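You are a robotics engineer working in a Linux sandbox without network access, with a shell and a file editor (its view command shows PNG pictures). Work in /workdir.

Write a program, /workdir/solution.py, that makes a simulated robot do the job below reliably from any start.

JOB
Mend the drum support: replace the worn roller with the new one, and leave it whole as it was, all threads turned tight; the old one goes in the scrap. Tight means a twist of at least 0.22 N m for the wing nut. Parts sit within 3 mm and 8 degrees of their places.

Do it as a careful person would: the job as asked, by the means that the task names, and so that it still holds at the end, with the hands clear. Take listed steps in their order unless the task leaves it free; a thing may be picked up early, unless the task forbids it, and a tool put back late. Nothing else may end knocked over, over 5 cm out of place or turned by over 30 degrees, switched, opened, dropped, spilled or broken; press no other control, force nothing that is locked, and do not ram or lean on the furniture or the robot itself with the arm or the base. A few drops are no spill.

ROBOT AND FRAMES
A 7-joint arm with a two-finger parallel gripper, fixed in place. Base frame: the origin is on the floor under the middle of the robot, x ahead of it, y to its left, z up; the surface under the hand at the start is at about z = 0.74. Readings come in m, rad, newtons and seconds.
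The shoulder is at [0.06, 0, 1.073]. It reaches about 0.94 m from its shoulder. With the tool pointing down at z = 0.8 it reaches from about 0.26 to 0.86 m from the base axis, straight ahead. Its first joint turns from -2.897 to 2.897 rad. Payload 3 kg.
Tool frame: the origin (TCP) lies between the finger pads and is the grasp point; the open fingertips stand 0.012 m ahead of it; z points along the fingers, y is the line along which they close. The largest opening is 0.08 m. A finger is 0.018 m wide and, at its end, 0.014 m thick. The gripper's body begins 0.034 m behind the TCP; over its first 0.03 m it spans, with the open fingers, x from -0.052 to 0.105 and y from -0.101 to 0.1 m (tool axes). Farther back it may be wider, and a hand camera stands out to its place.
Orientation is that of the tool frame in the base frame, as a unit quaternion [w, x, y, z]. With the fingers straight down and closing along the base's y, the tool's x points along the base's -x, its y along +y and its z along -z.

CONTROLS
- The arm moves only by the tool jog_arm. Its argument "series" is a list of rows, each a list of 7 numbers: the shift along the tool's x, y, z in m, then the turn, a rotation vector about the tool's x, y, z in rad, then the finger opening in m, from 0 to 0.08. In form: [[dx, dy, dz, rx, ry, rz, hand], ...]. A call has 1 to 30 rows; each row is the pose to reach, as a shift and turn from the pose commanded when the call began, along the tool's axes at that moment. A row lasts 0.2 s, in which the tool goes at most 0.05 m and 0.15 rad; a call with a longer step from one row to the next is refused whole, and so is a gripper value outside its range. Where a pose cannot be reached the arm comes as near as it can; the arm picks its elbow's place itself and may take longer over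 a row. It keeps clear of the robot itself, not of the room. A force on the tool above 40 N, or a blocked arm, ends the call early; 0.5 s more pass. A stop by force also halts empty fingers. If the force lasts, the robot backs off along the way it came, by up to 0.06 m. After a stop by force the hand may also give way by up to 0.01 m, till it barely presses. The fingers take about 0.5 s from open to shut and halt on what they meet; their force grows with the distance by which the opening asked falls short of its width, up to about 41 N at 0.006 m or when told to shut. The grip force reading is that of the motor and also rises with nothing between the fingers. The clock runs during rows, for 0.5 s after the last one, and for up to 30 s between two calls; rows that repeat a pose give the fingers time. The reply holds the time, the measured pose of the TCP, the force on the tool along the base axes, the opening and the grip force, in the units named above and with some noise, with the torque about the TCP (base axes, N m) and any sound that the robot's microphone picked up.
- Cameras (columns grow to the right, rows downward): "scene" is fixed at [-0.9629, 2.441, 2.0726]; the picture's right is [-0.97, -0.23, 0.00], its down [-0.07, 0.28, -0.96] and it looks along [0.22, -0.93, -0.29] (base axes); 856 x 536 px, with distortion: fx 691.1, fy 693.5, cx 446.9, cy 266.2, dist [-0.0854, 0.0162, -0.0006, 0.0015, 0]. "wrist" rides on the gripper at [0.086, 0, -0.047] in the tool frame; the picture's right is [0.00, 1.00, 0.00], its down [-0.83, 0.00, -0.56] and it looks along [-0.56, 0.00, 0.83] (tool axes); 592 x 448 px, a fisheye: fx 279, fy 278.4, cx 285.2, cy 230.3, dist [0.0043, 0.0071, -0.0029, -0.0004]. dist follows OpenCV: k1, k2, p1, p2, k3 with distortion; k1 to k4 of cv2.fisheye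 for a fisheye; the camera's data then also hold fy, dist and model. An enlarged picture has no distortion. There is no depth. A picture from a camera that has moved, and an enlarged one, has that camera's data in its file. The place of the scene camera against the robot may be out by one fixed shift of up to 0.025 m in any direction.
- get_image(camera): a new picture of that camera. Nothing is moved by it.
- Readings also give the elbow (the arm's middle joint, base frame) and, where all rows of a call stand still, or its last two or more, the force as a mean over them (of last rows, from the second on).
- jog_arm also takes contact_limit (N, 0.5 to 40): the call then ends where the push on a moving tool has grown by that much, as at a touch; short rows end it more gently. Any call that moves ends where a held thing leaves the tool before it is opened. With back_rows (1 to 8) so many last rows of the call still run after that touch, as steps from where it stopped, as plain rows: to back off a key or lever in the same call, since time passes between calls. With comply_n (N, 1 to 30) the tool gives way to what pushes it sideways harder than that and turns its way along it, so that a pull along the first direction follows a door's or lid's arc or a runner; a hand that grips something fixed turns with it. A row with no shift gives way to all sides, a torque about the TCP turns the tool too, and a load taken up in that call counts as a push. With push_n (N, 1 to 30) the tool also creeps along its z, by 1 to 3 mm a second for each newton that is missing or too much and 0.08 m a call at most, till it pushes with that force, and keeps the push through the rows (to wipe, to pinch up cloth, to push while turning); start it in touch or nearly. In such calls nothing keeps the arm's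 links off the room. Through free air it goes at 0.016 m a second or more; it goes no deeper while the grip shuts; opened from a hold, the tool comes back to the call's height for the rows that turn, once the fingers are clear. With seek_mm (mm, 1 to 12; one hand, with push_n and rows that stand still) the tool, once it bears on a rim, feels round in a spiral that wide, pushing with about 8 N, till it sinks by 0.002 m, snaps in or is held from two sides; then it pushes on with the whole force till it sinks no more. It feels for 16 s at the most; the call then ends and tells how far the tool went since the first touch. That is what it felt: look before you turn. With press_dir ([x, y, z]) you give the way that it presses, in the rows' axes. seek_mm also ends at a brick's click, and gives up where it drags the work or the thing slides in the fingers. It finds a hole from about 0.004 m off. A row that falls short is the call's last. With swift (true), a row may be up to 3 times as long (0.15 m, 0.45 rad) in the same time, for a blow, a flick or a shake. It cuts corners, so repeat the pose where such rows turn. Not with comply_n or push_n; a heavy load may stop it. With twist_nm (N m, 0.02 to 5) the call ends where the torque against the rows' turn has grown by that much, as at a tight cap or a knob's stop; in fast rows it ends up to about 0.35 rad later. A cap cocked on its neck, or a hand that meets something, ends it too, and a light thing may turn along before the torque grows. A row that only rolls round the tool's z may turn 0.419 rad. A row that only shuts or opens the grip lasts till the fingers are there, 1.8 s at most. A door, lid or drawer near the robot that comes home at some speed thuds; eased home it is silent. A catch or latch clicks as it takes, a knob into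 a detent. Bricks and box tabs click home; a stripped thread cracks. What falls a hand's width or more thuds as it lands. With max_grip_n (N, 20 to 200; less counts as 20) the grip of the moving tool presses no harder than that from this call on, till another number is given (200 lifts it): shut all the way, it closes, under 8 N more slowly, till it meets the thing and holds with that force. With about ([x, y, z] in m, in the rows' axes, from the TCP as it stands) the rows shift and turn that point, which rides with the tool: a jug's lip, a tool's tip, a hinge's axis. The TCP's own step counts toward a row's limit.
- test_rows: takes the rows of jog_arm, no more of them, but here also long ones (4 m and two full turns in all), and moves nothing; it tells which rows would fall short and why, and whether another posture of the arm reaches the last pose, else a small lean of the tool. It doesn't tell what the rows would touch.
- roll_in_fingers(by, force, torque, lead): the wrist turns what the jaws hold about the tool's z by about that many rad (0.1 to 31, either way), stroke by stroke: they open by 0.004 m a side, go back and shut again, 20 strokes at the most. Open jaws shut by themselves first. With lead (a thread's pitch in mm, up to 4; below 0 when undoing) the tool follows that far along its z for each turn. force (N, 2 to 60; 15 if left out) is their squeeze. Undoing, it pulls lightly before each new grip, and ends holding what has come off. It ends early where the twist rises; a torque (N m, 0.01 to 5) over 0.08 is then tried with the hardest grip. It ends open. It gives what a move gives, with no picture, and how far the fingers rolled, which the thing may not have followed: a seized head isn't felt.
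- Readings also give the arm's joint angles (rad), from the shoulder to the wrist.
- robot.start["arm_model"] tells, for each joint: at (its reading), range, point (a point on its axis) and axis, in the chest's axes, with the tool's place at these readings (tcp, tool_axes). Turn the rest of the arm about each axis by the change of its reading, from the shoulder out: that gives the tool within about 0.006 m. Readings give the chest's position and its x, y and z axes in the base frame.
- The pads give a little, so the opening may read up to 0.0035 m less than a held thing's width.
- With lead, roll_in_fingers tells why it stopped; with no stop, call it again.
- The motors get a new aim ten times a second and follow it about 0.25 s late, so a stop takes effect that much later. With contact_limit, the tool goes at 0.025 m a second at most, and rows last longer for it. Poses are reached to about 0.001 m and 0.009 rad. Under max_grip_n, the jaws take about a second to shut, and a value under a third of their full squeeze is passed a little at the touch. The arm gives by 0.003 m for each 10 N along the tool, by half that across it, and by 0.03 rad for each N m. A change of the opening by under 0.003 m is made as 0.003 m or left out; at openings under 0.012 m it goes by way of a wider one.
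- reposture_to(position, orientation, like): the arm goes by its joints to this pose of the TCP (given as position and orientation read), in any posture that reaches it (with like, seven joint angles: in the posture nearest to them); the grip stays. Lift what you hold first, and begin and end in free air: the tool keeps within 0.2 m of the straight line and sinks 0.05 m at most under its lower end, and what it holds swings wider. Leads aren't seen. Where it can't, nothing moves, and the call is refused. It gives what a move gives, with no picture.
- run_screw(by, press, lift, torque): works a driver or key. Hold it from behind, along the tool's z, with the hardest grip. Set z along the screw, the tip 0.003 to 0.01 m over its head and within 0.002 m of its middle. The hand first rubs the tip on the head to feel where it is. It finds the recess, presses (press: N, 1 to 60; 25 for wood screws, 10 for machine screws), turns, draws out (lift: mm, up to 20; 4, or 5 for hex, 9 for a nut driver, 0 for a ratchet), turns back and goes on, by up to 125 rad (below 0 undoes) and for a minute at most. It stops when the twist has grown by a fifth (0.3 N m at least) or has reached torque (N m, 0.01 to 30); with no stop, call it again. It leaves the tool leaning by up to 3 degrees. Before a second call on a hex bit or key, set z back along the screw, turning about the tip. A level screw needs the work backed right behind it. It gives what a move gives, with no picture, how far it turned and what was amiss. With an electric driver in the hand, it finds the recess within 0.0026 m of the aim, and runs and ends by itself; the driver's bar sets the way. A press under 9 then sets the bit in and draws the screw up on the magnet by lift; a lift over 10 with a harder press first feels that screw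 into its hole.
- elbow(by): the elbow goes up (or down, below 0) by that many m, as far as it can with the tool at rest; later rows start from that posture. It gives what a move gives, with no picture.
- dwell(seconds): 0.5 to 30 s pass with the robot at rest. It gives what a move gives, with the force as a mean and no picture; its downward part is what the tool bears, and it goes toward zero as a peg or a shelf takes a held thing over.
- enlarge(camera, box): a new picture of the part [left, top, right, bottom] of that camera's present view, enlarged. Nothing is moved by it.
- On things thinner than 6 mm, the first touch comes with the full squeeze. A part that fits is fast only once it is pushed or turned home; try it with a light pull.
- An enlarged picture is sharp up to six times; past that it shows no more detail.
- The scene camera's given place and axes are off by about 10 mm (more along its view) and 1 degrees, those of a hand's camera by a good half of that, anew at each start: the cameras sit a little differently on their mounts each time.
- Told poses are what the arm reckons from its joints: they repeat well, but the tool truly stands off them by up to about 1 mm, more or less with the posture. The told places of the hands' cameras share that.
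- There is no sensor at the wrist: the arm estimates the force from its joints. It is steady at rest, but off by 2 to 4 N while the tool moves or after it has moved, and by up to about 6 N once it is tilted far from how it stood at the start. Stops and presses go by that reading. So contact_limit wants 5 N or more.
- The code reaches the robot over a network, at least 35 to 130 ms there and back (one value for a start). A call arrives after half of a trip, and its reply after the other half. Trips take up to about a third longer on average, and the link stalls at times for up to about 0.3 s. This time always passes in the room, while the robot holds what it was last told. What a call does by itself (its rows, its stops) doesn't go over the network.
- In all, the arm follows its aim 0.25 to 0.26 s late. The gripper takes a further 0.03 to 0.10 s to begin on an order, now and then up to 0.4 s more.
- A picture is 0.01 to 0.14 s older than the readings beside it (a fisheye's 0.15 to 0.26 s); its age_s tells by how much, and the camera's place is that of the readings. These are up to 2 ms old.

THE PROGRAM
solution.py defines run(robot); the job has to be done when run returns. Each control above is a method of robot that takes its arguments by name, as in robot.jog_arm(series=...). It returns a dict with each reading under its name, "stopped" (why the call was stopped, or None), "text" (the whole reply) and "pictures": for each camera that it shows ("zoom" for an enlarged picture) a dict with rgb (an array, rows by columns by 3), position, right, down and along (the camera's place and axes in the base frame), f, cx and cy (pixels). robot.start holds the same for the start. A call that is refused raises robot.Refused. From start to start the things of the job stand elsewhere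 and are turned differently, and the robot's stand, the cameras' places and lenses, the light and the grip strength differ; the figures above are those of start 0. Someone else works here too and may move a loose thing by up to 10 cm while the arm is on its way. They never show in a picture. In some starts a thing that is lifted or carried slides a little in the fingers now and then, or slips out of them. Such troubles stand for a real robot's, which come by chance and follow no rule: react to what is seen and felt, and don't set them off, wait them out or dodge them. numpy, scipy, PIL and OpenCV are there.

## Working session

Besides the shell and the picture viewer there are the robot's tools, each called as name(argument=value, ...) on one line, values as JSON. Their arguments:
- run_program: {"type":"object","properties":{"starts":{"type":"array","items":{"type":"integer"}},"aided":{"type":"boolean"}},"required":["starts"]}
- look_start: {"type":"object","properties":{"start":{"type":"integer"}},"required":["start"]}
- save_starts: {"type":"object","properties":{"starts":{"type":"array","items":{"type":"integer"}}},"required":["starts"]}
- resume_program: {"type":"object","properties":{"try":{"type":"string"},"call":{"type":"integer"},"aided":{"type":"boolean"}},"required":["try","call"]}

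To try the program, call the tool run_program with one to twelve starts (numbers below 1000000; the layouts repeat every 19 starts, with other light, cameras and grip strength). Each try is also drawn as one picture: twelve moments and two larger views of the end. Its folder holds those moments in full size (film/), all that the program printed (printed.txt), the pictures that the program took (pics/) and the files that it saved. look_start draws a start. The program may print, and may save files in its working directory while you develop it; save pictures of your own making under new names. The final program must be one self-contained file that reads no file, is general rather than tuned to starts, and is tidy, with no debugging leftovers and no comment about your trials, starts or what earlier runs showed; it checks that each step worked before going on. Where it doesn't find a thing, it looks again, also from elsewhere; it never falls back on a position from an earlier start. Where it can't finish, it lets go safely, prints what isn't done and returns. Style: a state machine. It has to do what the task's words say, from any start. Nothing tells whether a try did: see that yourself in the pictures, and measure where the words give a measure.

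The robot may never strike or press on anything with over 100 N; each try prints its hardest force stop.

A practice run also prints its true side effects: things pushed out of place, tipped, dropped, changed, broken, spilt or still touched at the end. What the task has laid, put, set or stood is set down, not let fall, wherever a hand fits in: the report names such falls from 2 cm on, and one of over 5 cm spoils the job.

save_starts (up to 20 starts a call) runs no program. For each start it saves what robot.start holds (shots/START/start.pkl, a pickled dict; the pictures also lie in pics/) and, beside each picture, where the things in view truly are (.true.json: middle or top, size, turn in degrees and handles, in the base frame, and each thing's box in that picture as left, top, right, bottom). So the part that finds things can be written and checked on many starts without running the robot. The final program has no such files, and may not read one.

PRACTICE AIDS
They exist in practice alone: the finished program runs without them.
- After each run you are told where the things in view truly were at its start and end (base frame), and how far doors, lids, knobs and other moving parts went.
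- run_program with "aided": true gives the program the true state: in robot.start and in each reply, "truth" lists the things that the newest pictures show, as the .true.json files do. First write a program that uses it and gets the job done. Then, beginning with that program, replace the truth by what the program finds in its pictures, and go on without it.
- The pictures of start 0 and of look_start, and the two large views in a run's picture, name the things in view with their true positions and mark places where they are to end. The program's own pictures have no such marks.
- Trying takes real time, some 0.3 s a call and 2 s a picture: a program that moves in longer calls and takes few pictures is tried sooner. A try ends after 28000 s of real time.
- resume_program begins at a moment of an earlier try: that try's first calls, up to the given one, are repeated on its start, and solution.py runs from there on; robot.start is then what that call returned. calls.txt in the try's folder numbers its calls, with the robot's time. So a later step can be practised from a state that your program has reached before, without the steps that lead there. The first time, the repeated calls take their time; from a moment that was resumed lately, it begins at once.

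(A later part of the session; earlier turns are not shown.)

View /tmp/m.png

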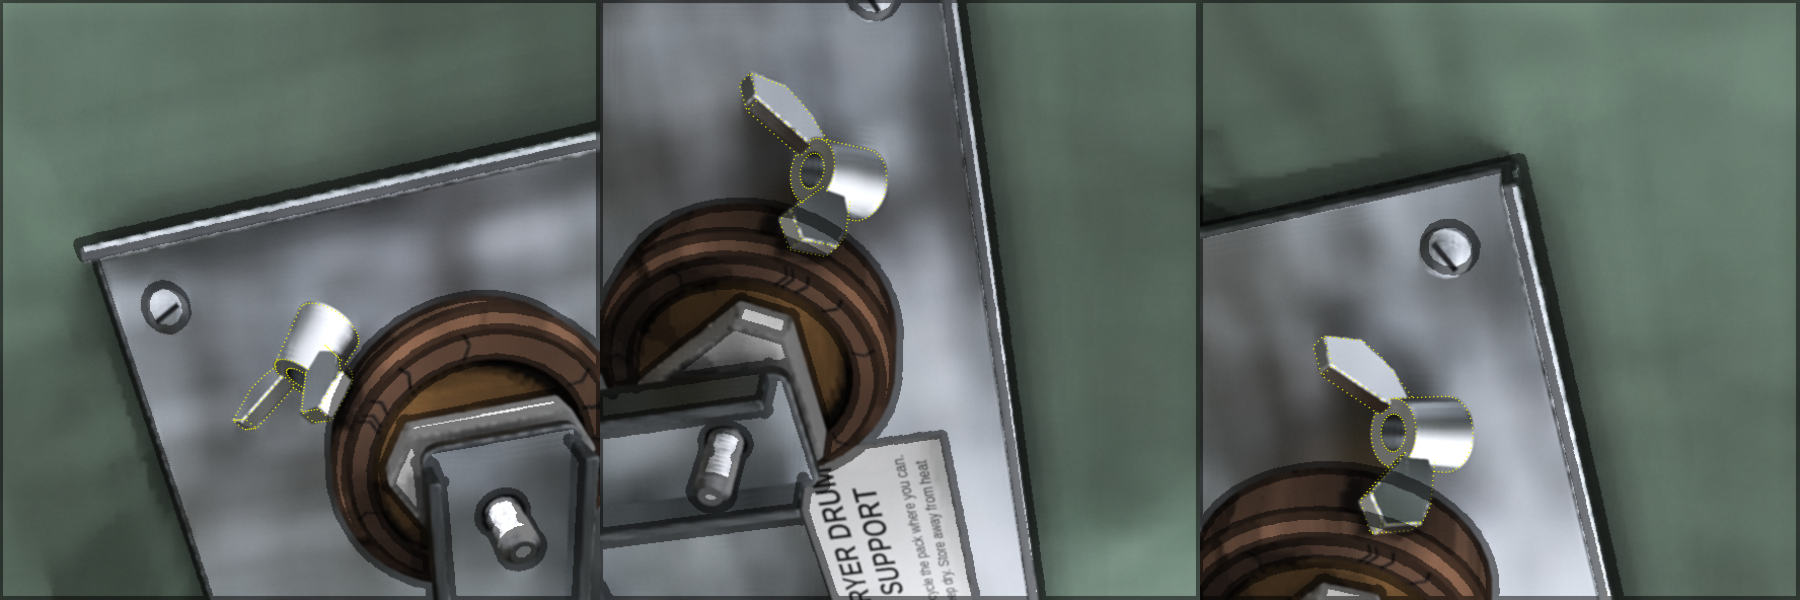

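```bash
cd /workdir && ls && wc -l src/* && cat dev/build.sh && ls runs | tail -20
```

```text
dev
pics
runs
shots
solution.py
src
start0
  200 src/1_geom.py
  154 src/2_things.py
  214 src/3_view.py
  281 src/4_arm.py
  296 src/5_scene.py
  521 src/6_job.py
 1666 total
#!/bin/bash
# build.sh            -> final program
# build.sh dev [opts] [extra.py] -> with the development shim
cd /workdir
cat src/[1-9]_*.py > solution.py
if [ "$1" = dev ]; then sed "s/DEVOPTS/$2/" dev/shim.py >> solution.py; [ -n "$3" ] && cat $3 >> solution.py; fi
python3 -c "import ast;ast.parse(open('solution.py').read())"; wc -l solution.py
026_start51
026_start62
026_start64
026_start66
026_start68
026_start70
026_start72
026_start74
027_start51
027_start62
027_start66
027_start68
027_start72
027_start74
028_start63
028_start65
028_start67
028_start69
028_start71
028_start73
```

```bash
cd /workdir && cat src/1_geom.py src/2_things.py src/3_view.py
```

```text
"""Replaces the worn roller of the drum support and puts it in the scrap tray.

The hand camera finds things by matching the edges of their known shapes. A state machine moves
one part at a time and looks at it again afterwards; a part that has been moved, has slipped or
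has not gone home is found anew and handled again.
"""
import contextlib
import itertools
import math
import time
from dataclasses import dataclass, replace
from enum import Enum, auto
from functools import lru_cache

import cv2
import numpy as np
from scipy.spatial import ConvexHull
from scipy.spatial.distance import cdist
from scipy.spatial.transform import Rotation

MM = 0.001
DEG = math.pi / 180
UP = np.array([0.0, 0.0, 1.0])
TABLE = 0.74


# ---------------------------------------------------------------- poses

def pose(position=(0, 0, 0), turn=(0, 0, 0)):
    """A 4 x 4 pose from a position and a rotation vector."""
    T = np.eye(4)
    T[:3, :3] = cv2.Rodrigues(np.array(turn, float))[0]
    T[:3, 3] = position
    return T


def flat(position, yaw):
    return pose(position, yaw * UP)


def spun(yaw):
    return pose(turn=yaw * UP)


def inv(T):
    return np.linalg.inv(T)


def apply(T, points):
    return np.asarray(points) @ T[:3, :3].T + T[:3, 3]


def shifted(T, shift):
    return pose(shift) @ T


def turned(T, turn):
    """T turned about its own origin by a rotation vector in the base's axes."""
    return pose(T[:3, 3], turn) @ shifted(T, -T[:3, 3])


def at_height(T, z):
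    return shifted(T, (z - T[2, 3]) * UP)


def rotvec(T):
    return Rotation.from_matrix(T[:3, :3]).as_rotvec()


def yaw_of(T):
    return math.atan2(T[1, 0], T[0, 0])


def tilt_of(T):
    return math.acos(np.clip(T[2, 2], -1, 1))


def wrap(angle, period=2 * math.pi):
    return (angle + period / 2) % period - period / 2


def unit(v):
    return v / np.maximum(np.linalg.norm(v, axis=-1, keepdims=True), 1e-12)


def apart(a, b):
    """The level distance between two points."""
    return math.hypot(a[0] - b[0], a[1] - b[1])


def swing(a, b):
    """The least rotation vector that takes the direction a to b."""
    axis = np.cross(a + [0, 1e-9, 0], b)
    return unit(axis) * math.atan2(np.linalg.norm(axis), a @ b)


def levelled(T):
    return turned(T, swing(T[:3, 2], UP))


# ---------------------------------------------------------------- shapes

def box(x0, x1, y0, y1, z0, z1):
    return [(x, y, z) for x in (x0, x1) for y in (y0, y1) for z in (z0, z1)]


def circle(radius, z, x=0.0, y=0.0, sides=32):
    angles = np.arange(sides) * 2 * math.pi / sides
    return [(x + radius * math.cos(a), y + radius * math.sin(a), z) for a in angles]


def lathe(profile, x=0.0, y=0.0, sides=24):
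    return [point for radius, z in profile for point in circle(radius, z, x, y, sides)]


class Shape:
    """Convex solids, and loops on their upper and lower faces, all given in mm.

    Kept are the solids' planes and points along all edges, with the faces that meet there.
    """

    def __init__(self, solids, upper=(), lower=(), spacing=1.0):
        self.corners = np.vstack(solids) * MM
        self.middle = (self.corners.min(0) + self.corners.max(0)) / 2
        self.radius = np.linalg.norm(self.corners - self.middle, axis=1).max()
        self.planes = []
        edges = []
        for points in solids:
            hull = ConvexHull(np.array(points) * MM)
            self.planes.append(np.unique(hull.equations.round(7), axis=0))
            normals = hull.equations[:, :3]
            for i, neighbours in enumerate(hull.neighbors):
                for k, j in enumerate(neighbours):
                    if j > i and normals[i] @ normals[j] < 0.9999:
                        a, b = hull.points[np.delete(hull.simplices[i], k)]
                        edges.append((a, b, normals[i], normals[j], normals[i] @ normals[j] > 0.95))
        for loops, face in ((upper, UP), (lower, -UP)):
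            for loop in loops:
                loop = np.array(loop) * MM
                edges += [(a, b, face, face, False) for a, b in zip(loop, np.roll(loop, 1, 0))]
        rows = []
        for a, b, face1, face2, smooth in edges:
            length = np.linalg.norm(b - a)
            n = max(1, round(length / (spacing * MM) + 0.01))
            rows += [(*(a + (b - a) * (k + 0.5) / n), *(b - a) / length, *face1, *face2, smooth) for k in range(n)]
        rows = np.array(rows)
        self.points, self.tangents, self.face1, self.face2 = np.split(rows[:, :12], 4, axis=1)
        self.smooth = rows[:, 12] > 0

    def hides(self, points, eye):
        """Which of the points lie behind this shape, seen from the eye (all in its own frame)."""
        behind = np.zeros(len(points), bool)
        near = np.linalg.norm(np.cross(unit(points - eye), self.middle - eye), axis=1) < self.radius
        points = points[near]
        for planes in self.planes if len(points) else ():
            start = points @ planes[:, :3].T + planes[:, 3] + 0.15 * MM
            slope = (eye - points) @ planes[:, :3].T
            crossing = -start / np.where(abs(slope) < 1e-12, 1e-12, slope)
            enter = np.where(slope < 0, crossing, 0).max(1)
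            leave = np.where(slope >= 0, crossing, 1).min(1)
            behind[near] |= enter < leave
        return behind

    def outline(self, eye):
        """Indices of the edge points that show from the eye."""
        sight = eye - self.points
        front1, front2 = (self.face1 * sight).sum(1) > 0, (self.face2 * sight).sum(1) > 0
        shown = np.flatnonzero(np.where(self.smooth, front1 != front2, front1 | front2))
        return shown[~self.hides(self.points[shown], eye)]

    def distance(self, points):
        """About how far the points lie outside the shape; below zero inside."""
        return np.min([(points @ p[:, :3].T + p[:, 3]).max(1) for p in self.planes], axis=0)


def clearance(bodies, others):
    """About the least distance between two lists of (shape, pose) pairs; below zero they overlap."""
    least = math.inf
    for (a, A), (b, B) in itertools.product(bodies, others):
        if np.linalg.norm(apply(A, a.middle) - apply(B, b.middle)) < a.radius + b.radius + 0.03:
            least = min(least, a.distance(apply(inv(A) @ B, b.points[::3])).min(),
                        b.distance(apply(inv(B) @ A, a.points[::3])).min())
    return least


def hidden(points, eye, shapes):
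    """Which of the points lie behind any of the (shape, pose) pairs."""
    behind = np.zeros(len(points), bool)
    for shape, T in shapes:
        back = inv(T)
        behind |= shape.hides(apply(back, points), apply(back, eye))
    return behind


def lowest(shape, T):
    return apply(T, shape.corners)[:, 2].min()


def highest(shape, T):
    return apply(T, shape.corners)[:, 2].max()


# ---------------------------------------------------------------- the things of the job

def holed(solids, circles, spacing=1.0):
    """A shape with circles (radius, lower z, upper z, x) on both of its faces."""
    return Shape(solids, [circle(r, top, x) for r, _, top, x in circles],
                 [circle(r, foot, x) for r, foot, _, x in circles], spacing)


WING = [(4.5, 5.9), (15, 11.4), (17.8, 14.4), (17.8, 22.9), (11.8, 22.9), (4.5, 12.7)]
NUT = holed([lathe([(7.05, 0), (6.05, 12.7)])]
            + [[(x, side * y, z) for y, z in WING for x in (-1.7, 1.7)] for side in (-1, 1)],
            [(3.3, 0, 12.7, 0)])
BRACE = holed([box(-39, 39, -12.6, 12.6, 0, 2.3), box(-36, 36, 11, 13, 0, 9.4), box(-36, 36, -13, -11, 0, 9.4)],
              [(3.6, 0, 2.3, -25), (3.6, 0, 2.3, 25)])
CLIP = holed([[apply(spun(k * 120 * DEG), corner) for k in range(3) for corner in box(18.5, 18.5, -4.7, 4.7, 0, 7.6)]],
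             [(6.3, 0, 7.6, 0)])
ROLLER = holed([lathe([(26.1, 2.7), (29.1, 5.8), (29.1, 18.2), (26.1, 21.3)], sides=48),
                lathe([(12.1, 0), (12.1, 24)], sides=32)],
               [(21.05, 2.7, 21.3, 0), (6.3, 0, 24, 0)])
POSTS = Shape([lathe([(6, 3.4), (6, 50)], 50), lathe([(3, 50), (3, 56.6), (1.8, 57.8)], 50),
               lathe([(6, 12), (6, 49), (5, 50)]), lathe([(3, 50), (3, 64.7), (2, 65.7)])])
PLATE = Shape([box(-50, 72, -150, 150, 0, 3.4), box(-51, -48.5, -150, 150, 0, 11), box(71, 73.5, -150, 150, 0, 11)],
              [[(x0, -y, 3.4), (x1, -y, 3.4), (x1, y, 3.4), (x0, y, 3.4)] for x0, x1, y in ((-32.5, 7.5, 35), (-48.4, 70.9, 150))]
              + [circle(4.5, 3.4, x, y, 12) for x in (-36, 59) for y in (-138.5, 138.5)], spacing=2.5)
TRAY = Shape([box(-65, 65, -65, 65, 0, 4)]
             + [apply(spun(k * 90 * DEG), box(61, 65, -65, 65, 0, 28)) for k in range(4)], spacing=2.5)
TRAY_OUTLINE = Shape([[point for x, y in itertools.product((-54.7, 54.7), repeat=2)
                       for point in lathe([(10.3, 0), (10.6, 27)], x, y)]], spacing=2)
CAMERA_BOX = Shape([box(30, 112, -22, 22, -100, -38)], spacing=4)

STATIONS = [pose((0, -0.08, 0)), pose((0, 0.08, 0))]
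SEATS = {ROLLER: pose((0, 0, 0.012)), CLIP: pose((0, 0, 0.036)),
         BRACE: pose((0.025, 0, 0.05)), NUT: pose((0, 0, 0.053))}


@lru_cache(maxsize=None)
def hand(gap_mm):
    """The gripper's body and fingers in the tool frame."""
    inner = gap_mm / 2
    finger = [box(-9, 9, inner, inner + 14, -10, 12),
              box(-9, 9, inner + 3, inner + 14, -10, -10) + box(-10, 10, inner + 8, inner + 28, -34, -34)]
    fingers = [np.multiply(piece, (1, side, 1)) for piece in finger for side in (-1, 1)]
    return Shape(fingers + [box(-32, 32, -102, 102, -64, -34), box(-52, 40, -60, 60, -200, -60)], spacing=1.5)


def hand_at(tool, opening):
    return [(hand(round(opening / MM)), tool), (CAMERA_BOX, tool)]


FAIR_SHARE = 0.42
GOOD_SHARE = 0.55


def level(degrees):
    return spun(degrees * DEG)[:3, 0]


@dataclass(frozen=True)
class Hold:
    """Where the fingertips meet on an upright part (mm), the direction they close in and its width there."""
    middle: tuple
    closing: tuple
    width: float


@dataclass(eq=False)
class Thing:
    """A loose thing.

    rests are the ways it can lie flat: a turn from upright, and the yaw after which it looks the same.
    leans are further ones, against something else.
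    warmth is the range of how much redder than green it looks.
    sure is the share of its edges that leaves no doubt, wherever it is found.
    """
    name: str
    shape: Shape
    rests: list
    leans: list
    holds: list = ()
    warmth: tuple = (-1, 0.1)
    sure: float = 0.65
    pose: np.ndarray = None
    seat: np.ndarray = None
    lost: bool = True
    fast: bool = True

    @property
    def alone(self):
        return [(TRAY_OUTLINE if self.shape is TRAY else self.shape, np.eye(4))]

    @property
    def middle(self):
        return apply(self.pose, self.shape.middle)

    @property
    def enough(self):
        return self.sure if self.lost else min(self.sure, GOOD_SHARE)

    def yaws(self, period):
        """Steps through a period, fine enough for a search."""
        return np.arange(0, period, min(0.2, 0.0045 / self.shape.radius))

    def resting(self, place, levels, tumbled=False):
        """Every way it could lie at this place on each of these levels: flat, or also leaning on something."""
        poses = []
        for height, (turn, period) in itertools.product(levels, self.rests + (self.leans if tumbled else [])):
            T = pose(turn=np.multiply(turn, DEG))
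            T = shifted(T, -apply(T, self.shape.middle) * (1, 1, 0) - lowest(self.shape, T) * UP)
            poses += [flat((*place[:2], height), yaw) @ T for yaw in self.yaws(period * DEG)]
        return poses

    def seats(self):
        """The part's pose on the shaft, followed by the turned ones that look the same."""
        return [self.seat @ spun(turn * DEG) for turn in range(0, 360, max(15, self.rests[0][1]))]

    def like(self, T, other):
        """Of the poses that look the same as T, the one turned least from the other."""
        period = self.rests[0][1] * DEG
        turn = yaw_of(inv(T) @ other)
        return T @ spun(turn - wrap(turn, period))


def leaning(tilts, period, step=16):
    """Rests that are tilted by each of these angles, about level axes spread over the period."""
    return [(tilt * level(axis), 360) for tilt in tilts
            for axis in np.linspace(0, period, max(1, round(period * math.sin(tilt * DEG) / step)), endpoint=False)]


def roller(name, warmth):
    return Thing(name, ROLLER, [((0, 0, 0), 1), ((90, 0, 0), 180)], leaning(range(10, 90, 12), 0),
                 [Hold((0, 0, 13), level(angle), 0.058) for angle in range(0, 180, 15)], warmth)


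def clip():
    return Thing("clip", CLIP, [((0, 0, 0), 120), ((0, -90, 0), 180)], leaning(range(15, 91, 15), 120),
                 [Hold(2.6 * level(angle) + 3 * UP, level(angle), 0.032) for angle in (0, 120, 240)])


def brace():
    return Thing("brace", BRACE, [((0, 0, 0), 180), ((180, 0, 0), 180), ((90, 0, 0), 360)],
                 leaning((12, 24, 38, 54, 72, 150, 166), 180, 20),
                 [Hold((x, 0, 3), level(90), 0.026) for x in (0, -15, 15, -28, 28)])


def wing_nut():
    return Thing("wing nut", NUT, [((0, 0, 0), 180), ((0, 94, 0), 360)],
                 leaning(range(20, 181, 16), 180),
                 [Hold((0, 0, 6), level(0), 0.013)])


def scrap_tray():
    return Thing("scrap tray", TRAY, [((0, 0, 0), 90)], [], warmth=(0.25, 1), sure=GOOD_SHARE)


# ---------------------------------------------------------------- pictures

class View:
    """A picture of the hand camera; error is the camera's true pose in its told one."""

    def __init__(self, picture, error):
        self.rgb = picture["rgb"]
        self.told = np.eye(4)
        self.told[:3] = np.column_stack([picture[k] for k in ("right", "down", "along", "position")])
        self.error = error
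        self.fingers = []
        self.focal = np.array([picture["f"], picture.get("fy", picture["f"])])
        self.centre = np.array([picture["cx"], picture["cy"]])
        self.dist = picture["dist"] if picture.get("model") == "fisheye" else None
        self.smooth = cv2.GaussianBlur(np.sqrt(self.rgb.astype(np.float32) + 8), (0, 0), 0.9)
        steps = np.linalg.norm(np.diff(self.smooth[::4], axis=1), axis=2)
        self.grain = max(0.012, float(np.percentile(steps[steps > 0], 40)))
        self.usable = np.zeros(self.rgb.shape[:2], np.uint8)
        self.usable[3:-4, 3:-4] = 1
        if self.dist is not None:
            pixels = np.dstack(np.indices(self.usable.shape)[::-1])
            self.usable[np.linalg.norm(pixels - self.centre, axis=2) > self.usable.shape[1] / 2.08] = 0

    @property
    def eye(self):
        return (self.told @ self.error)[:3, 3]

    def project(self, points):
        p = apply(inv(self.told @ self.error), points)
        if self.dist is None:
            return p[..., :2] / np.maximum(p[..., 2:], 1e-4) * self.focal + self.centre
        radius = np.linalg.norm(p[..., :2], axis=-1, keepdims=True) + 1e-12
        angle = np.arctan2(radius, p[..., 2:])
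        bent = angle * (1 + sum(k * angle ** (2 * i + 2) for i, k in enumerate(self.dist)))
        return p[..., :2] * bent / radius * self.focal + self.centre

    def shows(self, pixels):
        columns, rows = np.moveaxis(pixels.clip(0, np.array(self.usable.shape[::-1]) - 1).round().astype(int), -1, 0)
        return self.usable[rows, columns] > 0

    def ignore(self, known):
        """Leaves out the edges that these known shapes account for."""
        for shape, T in known:
            shown = self.edges(shape, T, known)
            ends = shape.points[shown, None] + shape.tangents[shown, None] * [[-MM], [MM]]
            width = round(2.2 * self.scale(apply(T, shape.middle)))
            cv2.polylines(self.usable, np.int32(self.project(apply(T, ends)).clip(-1e4, 1e4).round()), False, 0, width)

    def scale(self, point):
        """Pixels to the mm at this point."""
        return self.focal[0] * MM / np.linalg.norm(point - self.eye)

    def edges(self, shape, T, others):
        """Indices of the edge points of a shape at T that neither the fingers nor the others hide."""
        shown = shape.outline(apply(inv(T), self.eye))
        rest = [(other, where) for other, where in others + self.fingers if where is not T]
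        return shown[~hidden(apply(T, shape.points[shown]), self.eye, rest)]


def sample(image, pixels):
    pixels = np.float32(pixels).clip(-1e4, 1e4)
    return cv2.remap(image, pixels[..., 0], pixels[..., 1], cv2.INTER_LINEAR, borderMode=cv2.BORDER_REPLICATE)


def grid(centre, axis):
    """Points of a level square round the centre, by x and y."""
    return np.stack(np.meshgrid(axis, axis, [0.0], indexing="ij"), -1)[:, :, 0] + centre


def edge_maps(view, points, cell, count=12):
    """For each of count directions, how much more of an edge runs that way than others at the points."""
    pixels = view.project(points)
    along_x, along_y = np.gradient(sample(view.smooth, pixels), axis=(0, 1))
    slope = along_x + 1j * along_y
    faint = 3 * view.grain * min(1.5, view.scale(points.mean((0, 1))) * cell / MM)
    field = (slope ** 2).sum(2) / ((abs(slope) ** 2).sum(2) + faint ** 2) * view.shows(pixels)
    maps = np.float32([np.maximum(0, -(field * np.exp(-2j * math.pi * k / count)).real) ** 2 for k in range(count)])
    maps = np.array([cv2.GaussianBlur(m, (0, 0), 1.3) for m in maps])
    return np.pad(maps - maps.mean(0), ((0, 0), (1, 1), (1, 1)))


def search(view, group, starts, radius, cell, others=()):
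    """Slides a group of (shape, pose) pairs about level from each start pose.

    Returns the poses at which its edges match those of the picture, the best first. Edges that
    run alike count for less, so that straight lines do not pass for the shape.
    """
    centre, eye = starts[0][:3, 3], view.eye
    half = radius + 1.5 * max(shape.radius for shape, _ in group) + 0.01
    maps = edge_maps(view, grid(centre, np.arange(-half, half, cell / 2)), cell / 2)
    shifts = np.arange(-round(radius / cell), round(radius / cell) + 1) * cell

    def cast(points):
        stretch = (eye[2] - centre[2]) / (eye[2] - points[:, 2:])
        return eye[:2] + (points[:, :2] - eye[:2]) * stretch - centre[:2] + half, stretch

    peaks = []
    for start in starts:
        placed = [(shape, start @ T) for shape, T in group]
        shown = [(shape, T, view.edges(shape, T, placed + list(others))) for shape, T in placed]
        points = np.vstack([apply(T, shape.points[i]) for shape, T, i in shown])
        tangents = np.vstack([shape.tangents[i] @ T[:3, :3].T for shape, T, i in shown])
        if len(points) < 20:
            continue
        every = slice(None, None, max(1, len(points) // 120))
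        spots, stretch = cast(points[every])
        way = cast(points[every] + tangents[every] * MM)[0] - spots
        bins = np.round(np.arctan2(way[:, 1], way[:, 0]) / math.pi * len(maps)).astype(int) % len(maps)
        rows, columns = (np.round((spots[:, [k]] + stretch * shifts) * 2 / cell + 1).astype(int)
                         .clip(0, maps.shape[1] - 1) for k in (0, 1))
        counts = np.bincount(bins, minlength=len(maps))
        weights = (counts + np.roll(counts, 1) + np.roll(counts, -1))[bins] ** -0.7
        score = sum(maps[k][r][:, c] * float(w) for k, r, c, w in zip(bins, rows, columns, weights / weights.sum()))
        for i, j in np.argwhere((score == cv2.dilate(score, np.ones((9, 9)))) & (score > 0.5 * score.max())):
            peaks.append((score[i, j], shifted(start, (shifts[i], shifts[j], 0))))
    return sorted(peaks, key=lambda peak: -peak[0])


def find_edges(view, pixels, normals, reach):
    """Offsets (px) and strengths of the picture's edges across each model edge, the best three."""
    steps = np.arange(-math.ceil(reach) - 2, math.ceil(reach) + 2.5, 0.5)
    lines = pixels[:, None] + normals[:, None] * steps[None, :, None]
    side = normals[:, None, ::-1] * [1.5, -1.5]
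    before, on, after = (sample(view.smooth, lines + k * side) for k in (-1, 0, 1))
    profile = (before + on + after) / 3
    across = np.linalg.norm(profile[:, 2:] - profile[:, :-2], axis=2)
    along = np.linalg.norm(after - before, axis=2)[:, 2:-2] / 3
    left, middle, right = across[:, :-2], across[:, 1:-1], across[:, 2:]
    peak = (middle > left) & (middle >= right) & (middle > 2.2 * along) & (middle > 2.5 * view.grain)
    offsets = steps[2:-2] + 0.25 * (left - right) / np.minimum(left - 2 * middle + right, -1e-6) * peak
    strength = np.where(peak, middle / (middle + 6 * view.grain), 0)
    best = np.argsort(-strength * np.exp(-0.5 * (offsets / reach) ** 2), axis=1)[:, :3]
    return np.take_along_axis(offsets, best, 1), np.take_along_axis(strength, best, 1)


def share_found(hit, normals):
    """The share of the edge points that were hit; less if those that run one way were mostly missed."""
    angles = np.arange(0, 180, 15) * DEG
    facing = (normals @ [np.cos(angles), np.sin(angles)]) ** 2
    return min(hit.sum() / max(70, len(hit)), 0.2 + (hit @ facing / np.maximum(15, facing.sum(0))).min())


def fit(views, layout, spread, others=(), reaches=(2.5, 1.5, 0.8, 0.5)):
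    """Fits parameters so that the edges of shapes fall on those of the pictures.

    layout(x) gives the (shape, pose) pairs to fit, and may set the views' camera error. spread is
    what is expected of each parameter and reaches (mm) are the search widths of the rounds.
    Returns the parameters and, for each view, the share of the edges that were found.
    """
    spread = np.asarray(spread, float)
    x = np.zeros(len(spread))
    for reach in reaches:
        matches = []
        targets = layout(x)
        for (number, view), (slot, (shape, T)) in itertools.product(enumerate(views), enumerate(targets)):
            shown = view.edges(shape, T, targets + list(others))
            points, scale = apply(T, shape.points[shown]), view.scale(apply(T, shape.middle))
            pixels = view.project(points)
            ahead = view.project(points + shape.tangents[shown] @ T[:3, :3].T * 0.1 * MM) - pixels
            keep = view.shows(pixels) & (np.linalg.norm(ahead, axis=1) > 0.03 * scale)
            if keep.sum() > 15:
                normals = unit(ahead[keep])[:, ::-1] * [1, -1]
                offsets, strength = find_edges(view, pixels[keep], normals, max(2.0, reach * scale))
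                found = (pixels[keep] * normals).sum(1)[:, None] + offsets
                matches.append((view, slot, shape.points[shown[keep]], normals, found, strength,
                                np.full(len(found), scale), np.full(len(found), number)))
        if not matches:
            return x, np.zeros(len(views))

        def across(x):
            placed = layout(x)
            return np.concatenate([(view.project(apply(placed[slot][1], points)) * normals).sum(1)
                                   for view, slot, points, normals, *_ in matches])

        normals, found, strength, scale, numbers = (np.concatenate([m[k] for m in matches]) for k in range(3, 8))
        start, at, scale = x, across(x), scale[:, None]
        slope = np.column_stack([(across(x + 1e-3 * step) - at) * 1e3 for step in np.diag(spread)]) / scale
        for width in np.linspace(0.7, 0.35, 6) * reach:
            miss = (found - at[:, None]) / scale - (slope @ ((x - start) / spread))[:, None]
            pull = strength * np.exp(-0.5 * (miss / np.maximum(width, 0.6 / scale)) ** 2)
            pull = pull / np.maximum(pull.sum(1, keepdims=True), 1)
            weight, stiffness = pull.sum(1), 4 * width ** 2
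            normal = slope.T @ (slope * weight[:, None]) + stiffness * np.eye(len(x))
            x = x + spread * np.linalg.solve(normal, slope.T @ (pull * miss).sum(1) - stiffness * x / spread)
    hit = ((abs(miss) < np.maximum(0.35, 1.0 / scale)) & (strength > 0)).any(1)
    return x, np.array([share_found(hit[numbers == k], normals[numbers == k]) for k in range(len(views))])


ROUGH = [8 * MM] * 3 + [4 * DEG] * 3
LOOSE = [3 * MM] * 3 + [6 * DEG] * 3
STANDING = [3 * MM, 3 * MM, 0.1 * MM, 0.1 * DEG, 0.1 * DEG, 6 * DEG]


def refine(views, group, T, spread, others=(), reaches=(2.5, 1.5, 0.8, 0.5)):
    """The pose near T at which a group fits the views, and the least share of its edges found."""
    def moved(x):
        return shifted(turned(T, x[3:]), x[:3])

    x, shares = fit(views, lambda x: [(shape, moved(x) @ where) for shape, where in group], spread, others, reaches)
    return moved(x), shares.min()


def polish(views, group, T, share, others):
    """Refines a doubtful pose again from ones turned a little each way, while that fits better."""
    middle = apply(group[0][1], group[0][0].middle)
    for _ in range(3):
        starts = [T @ pose(middle, turn) @ pose(-middle) for turn in np.vstack([np.eye(3), -np.eye(3)]) * 11 * DEG]
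        best, most = max((refine(views, group, start, LOOSE, others) for start in starts), key=lambda f: f[1])
        if most < share + 0.01:
            break
        T, share = best, most
    return T, share
```

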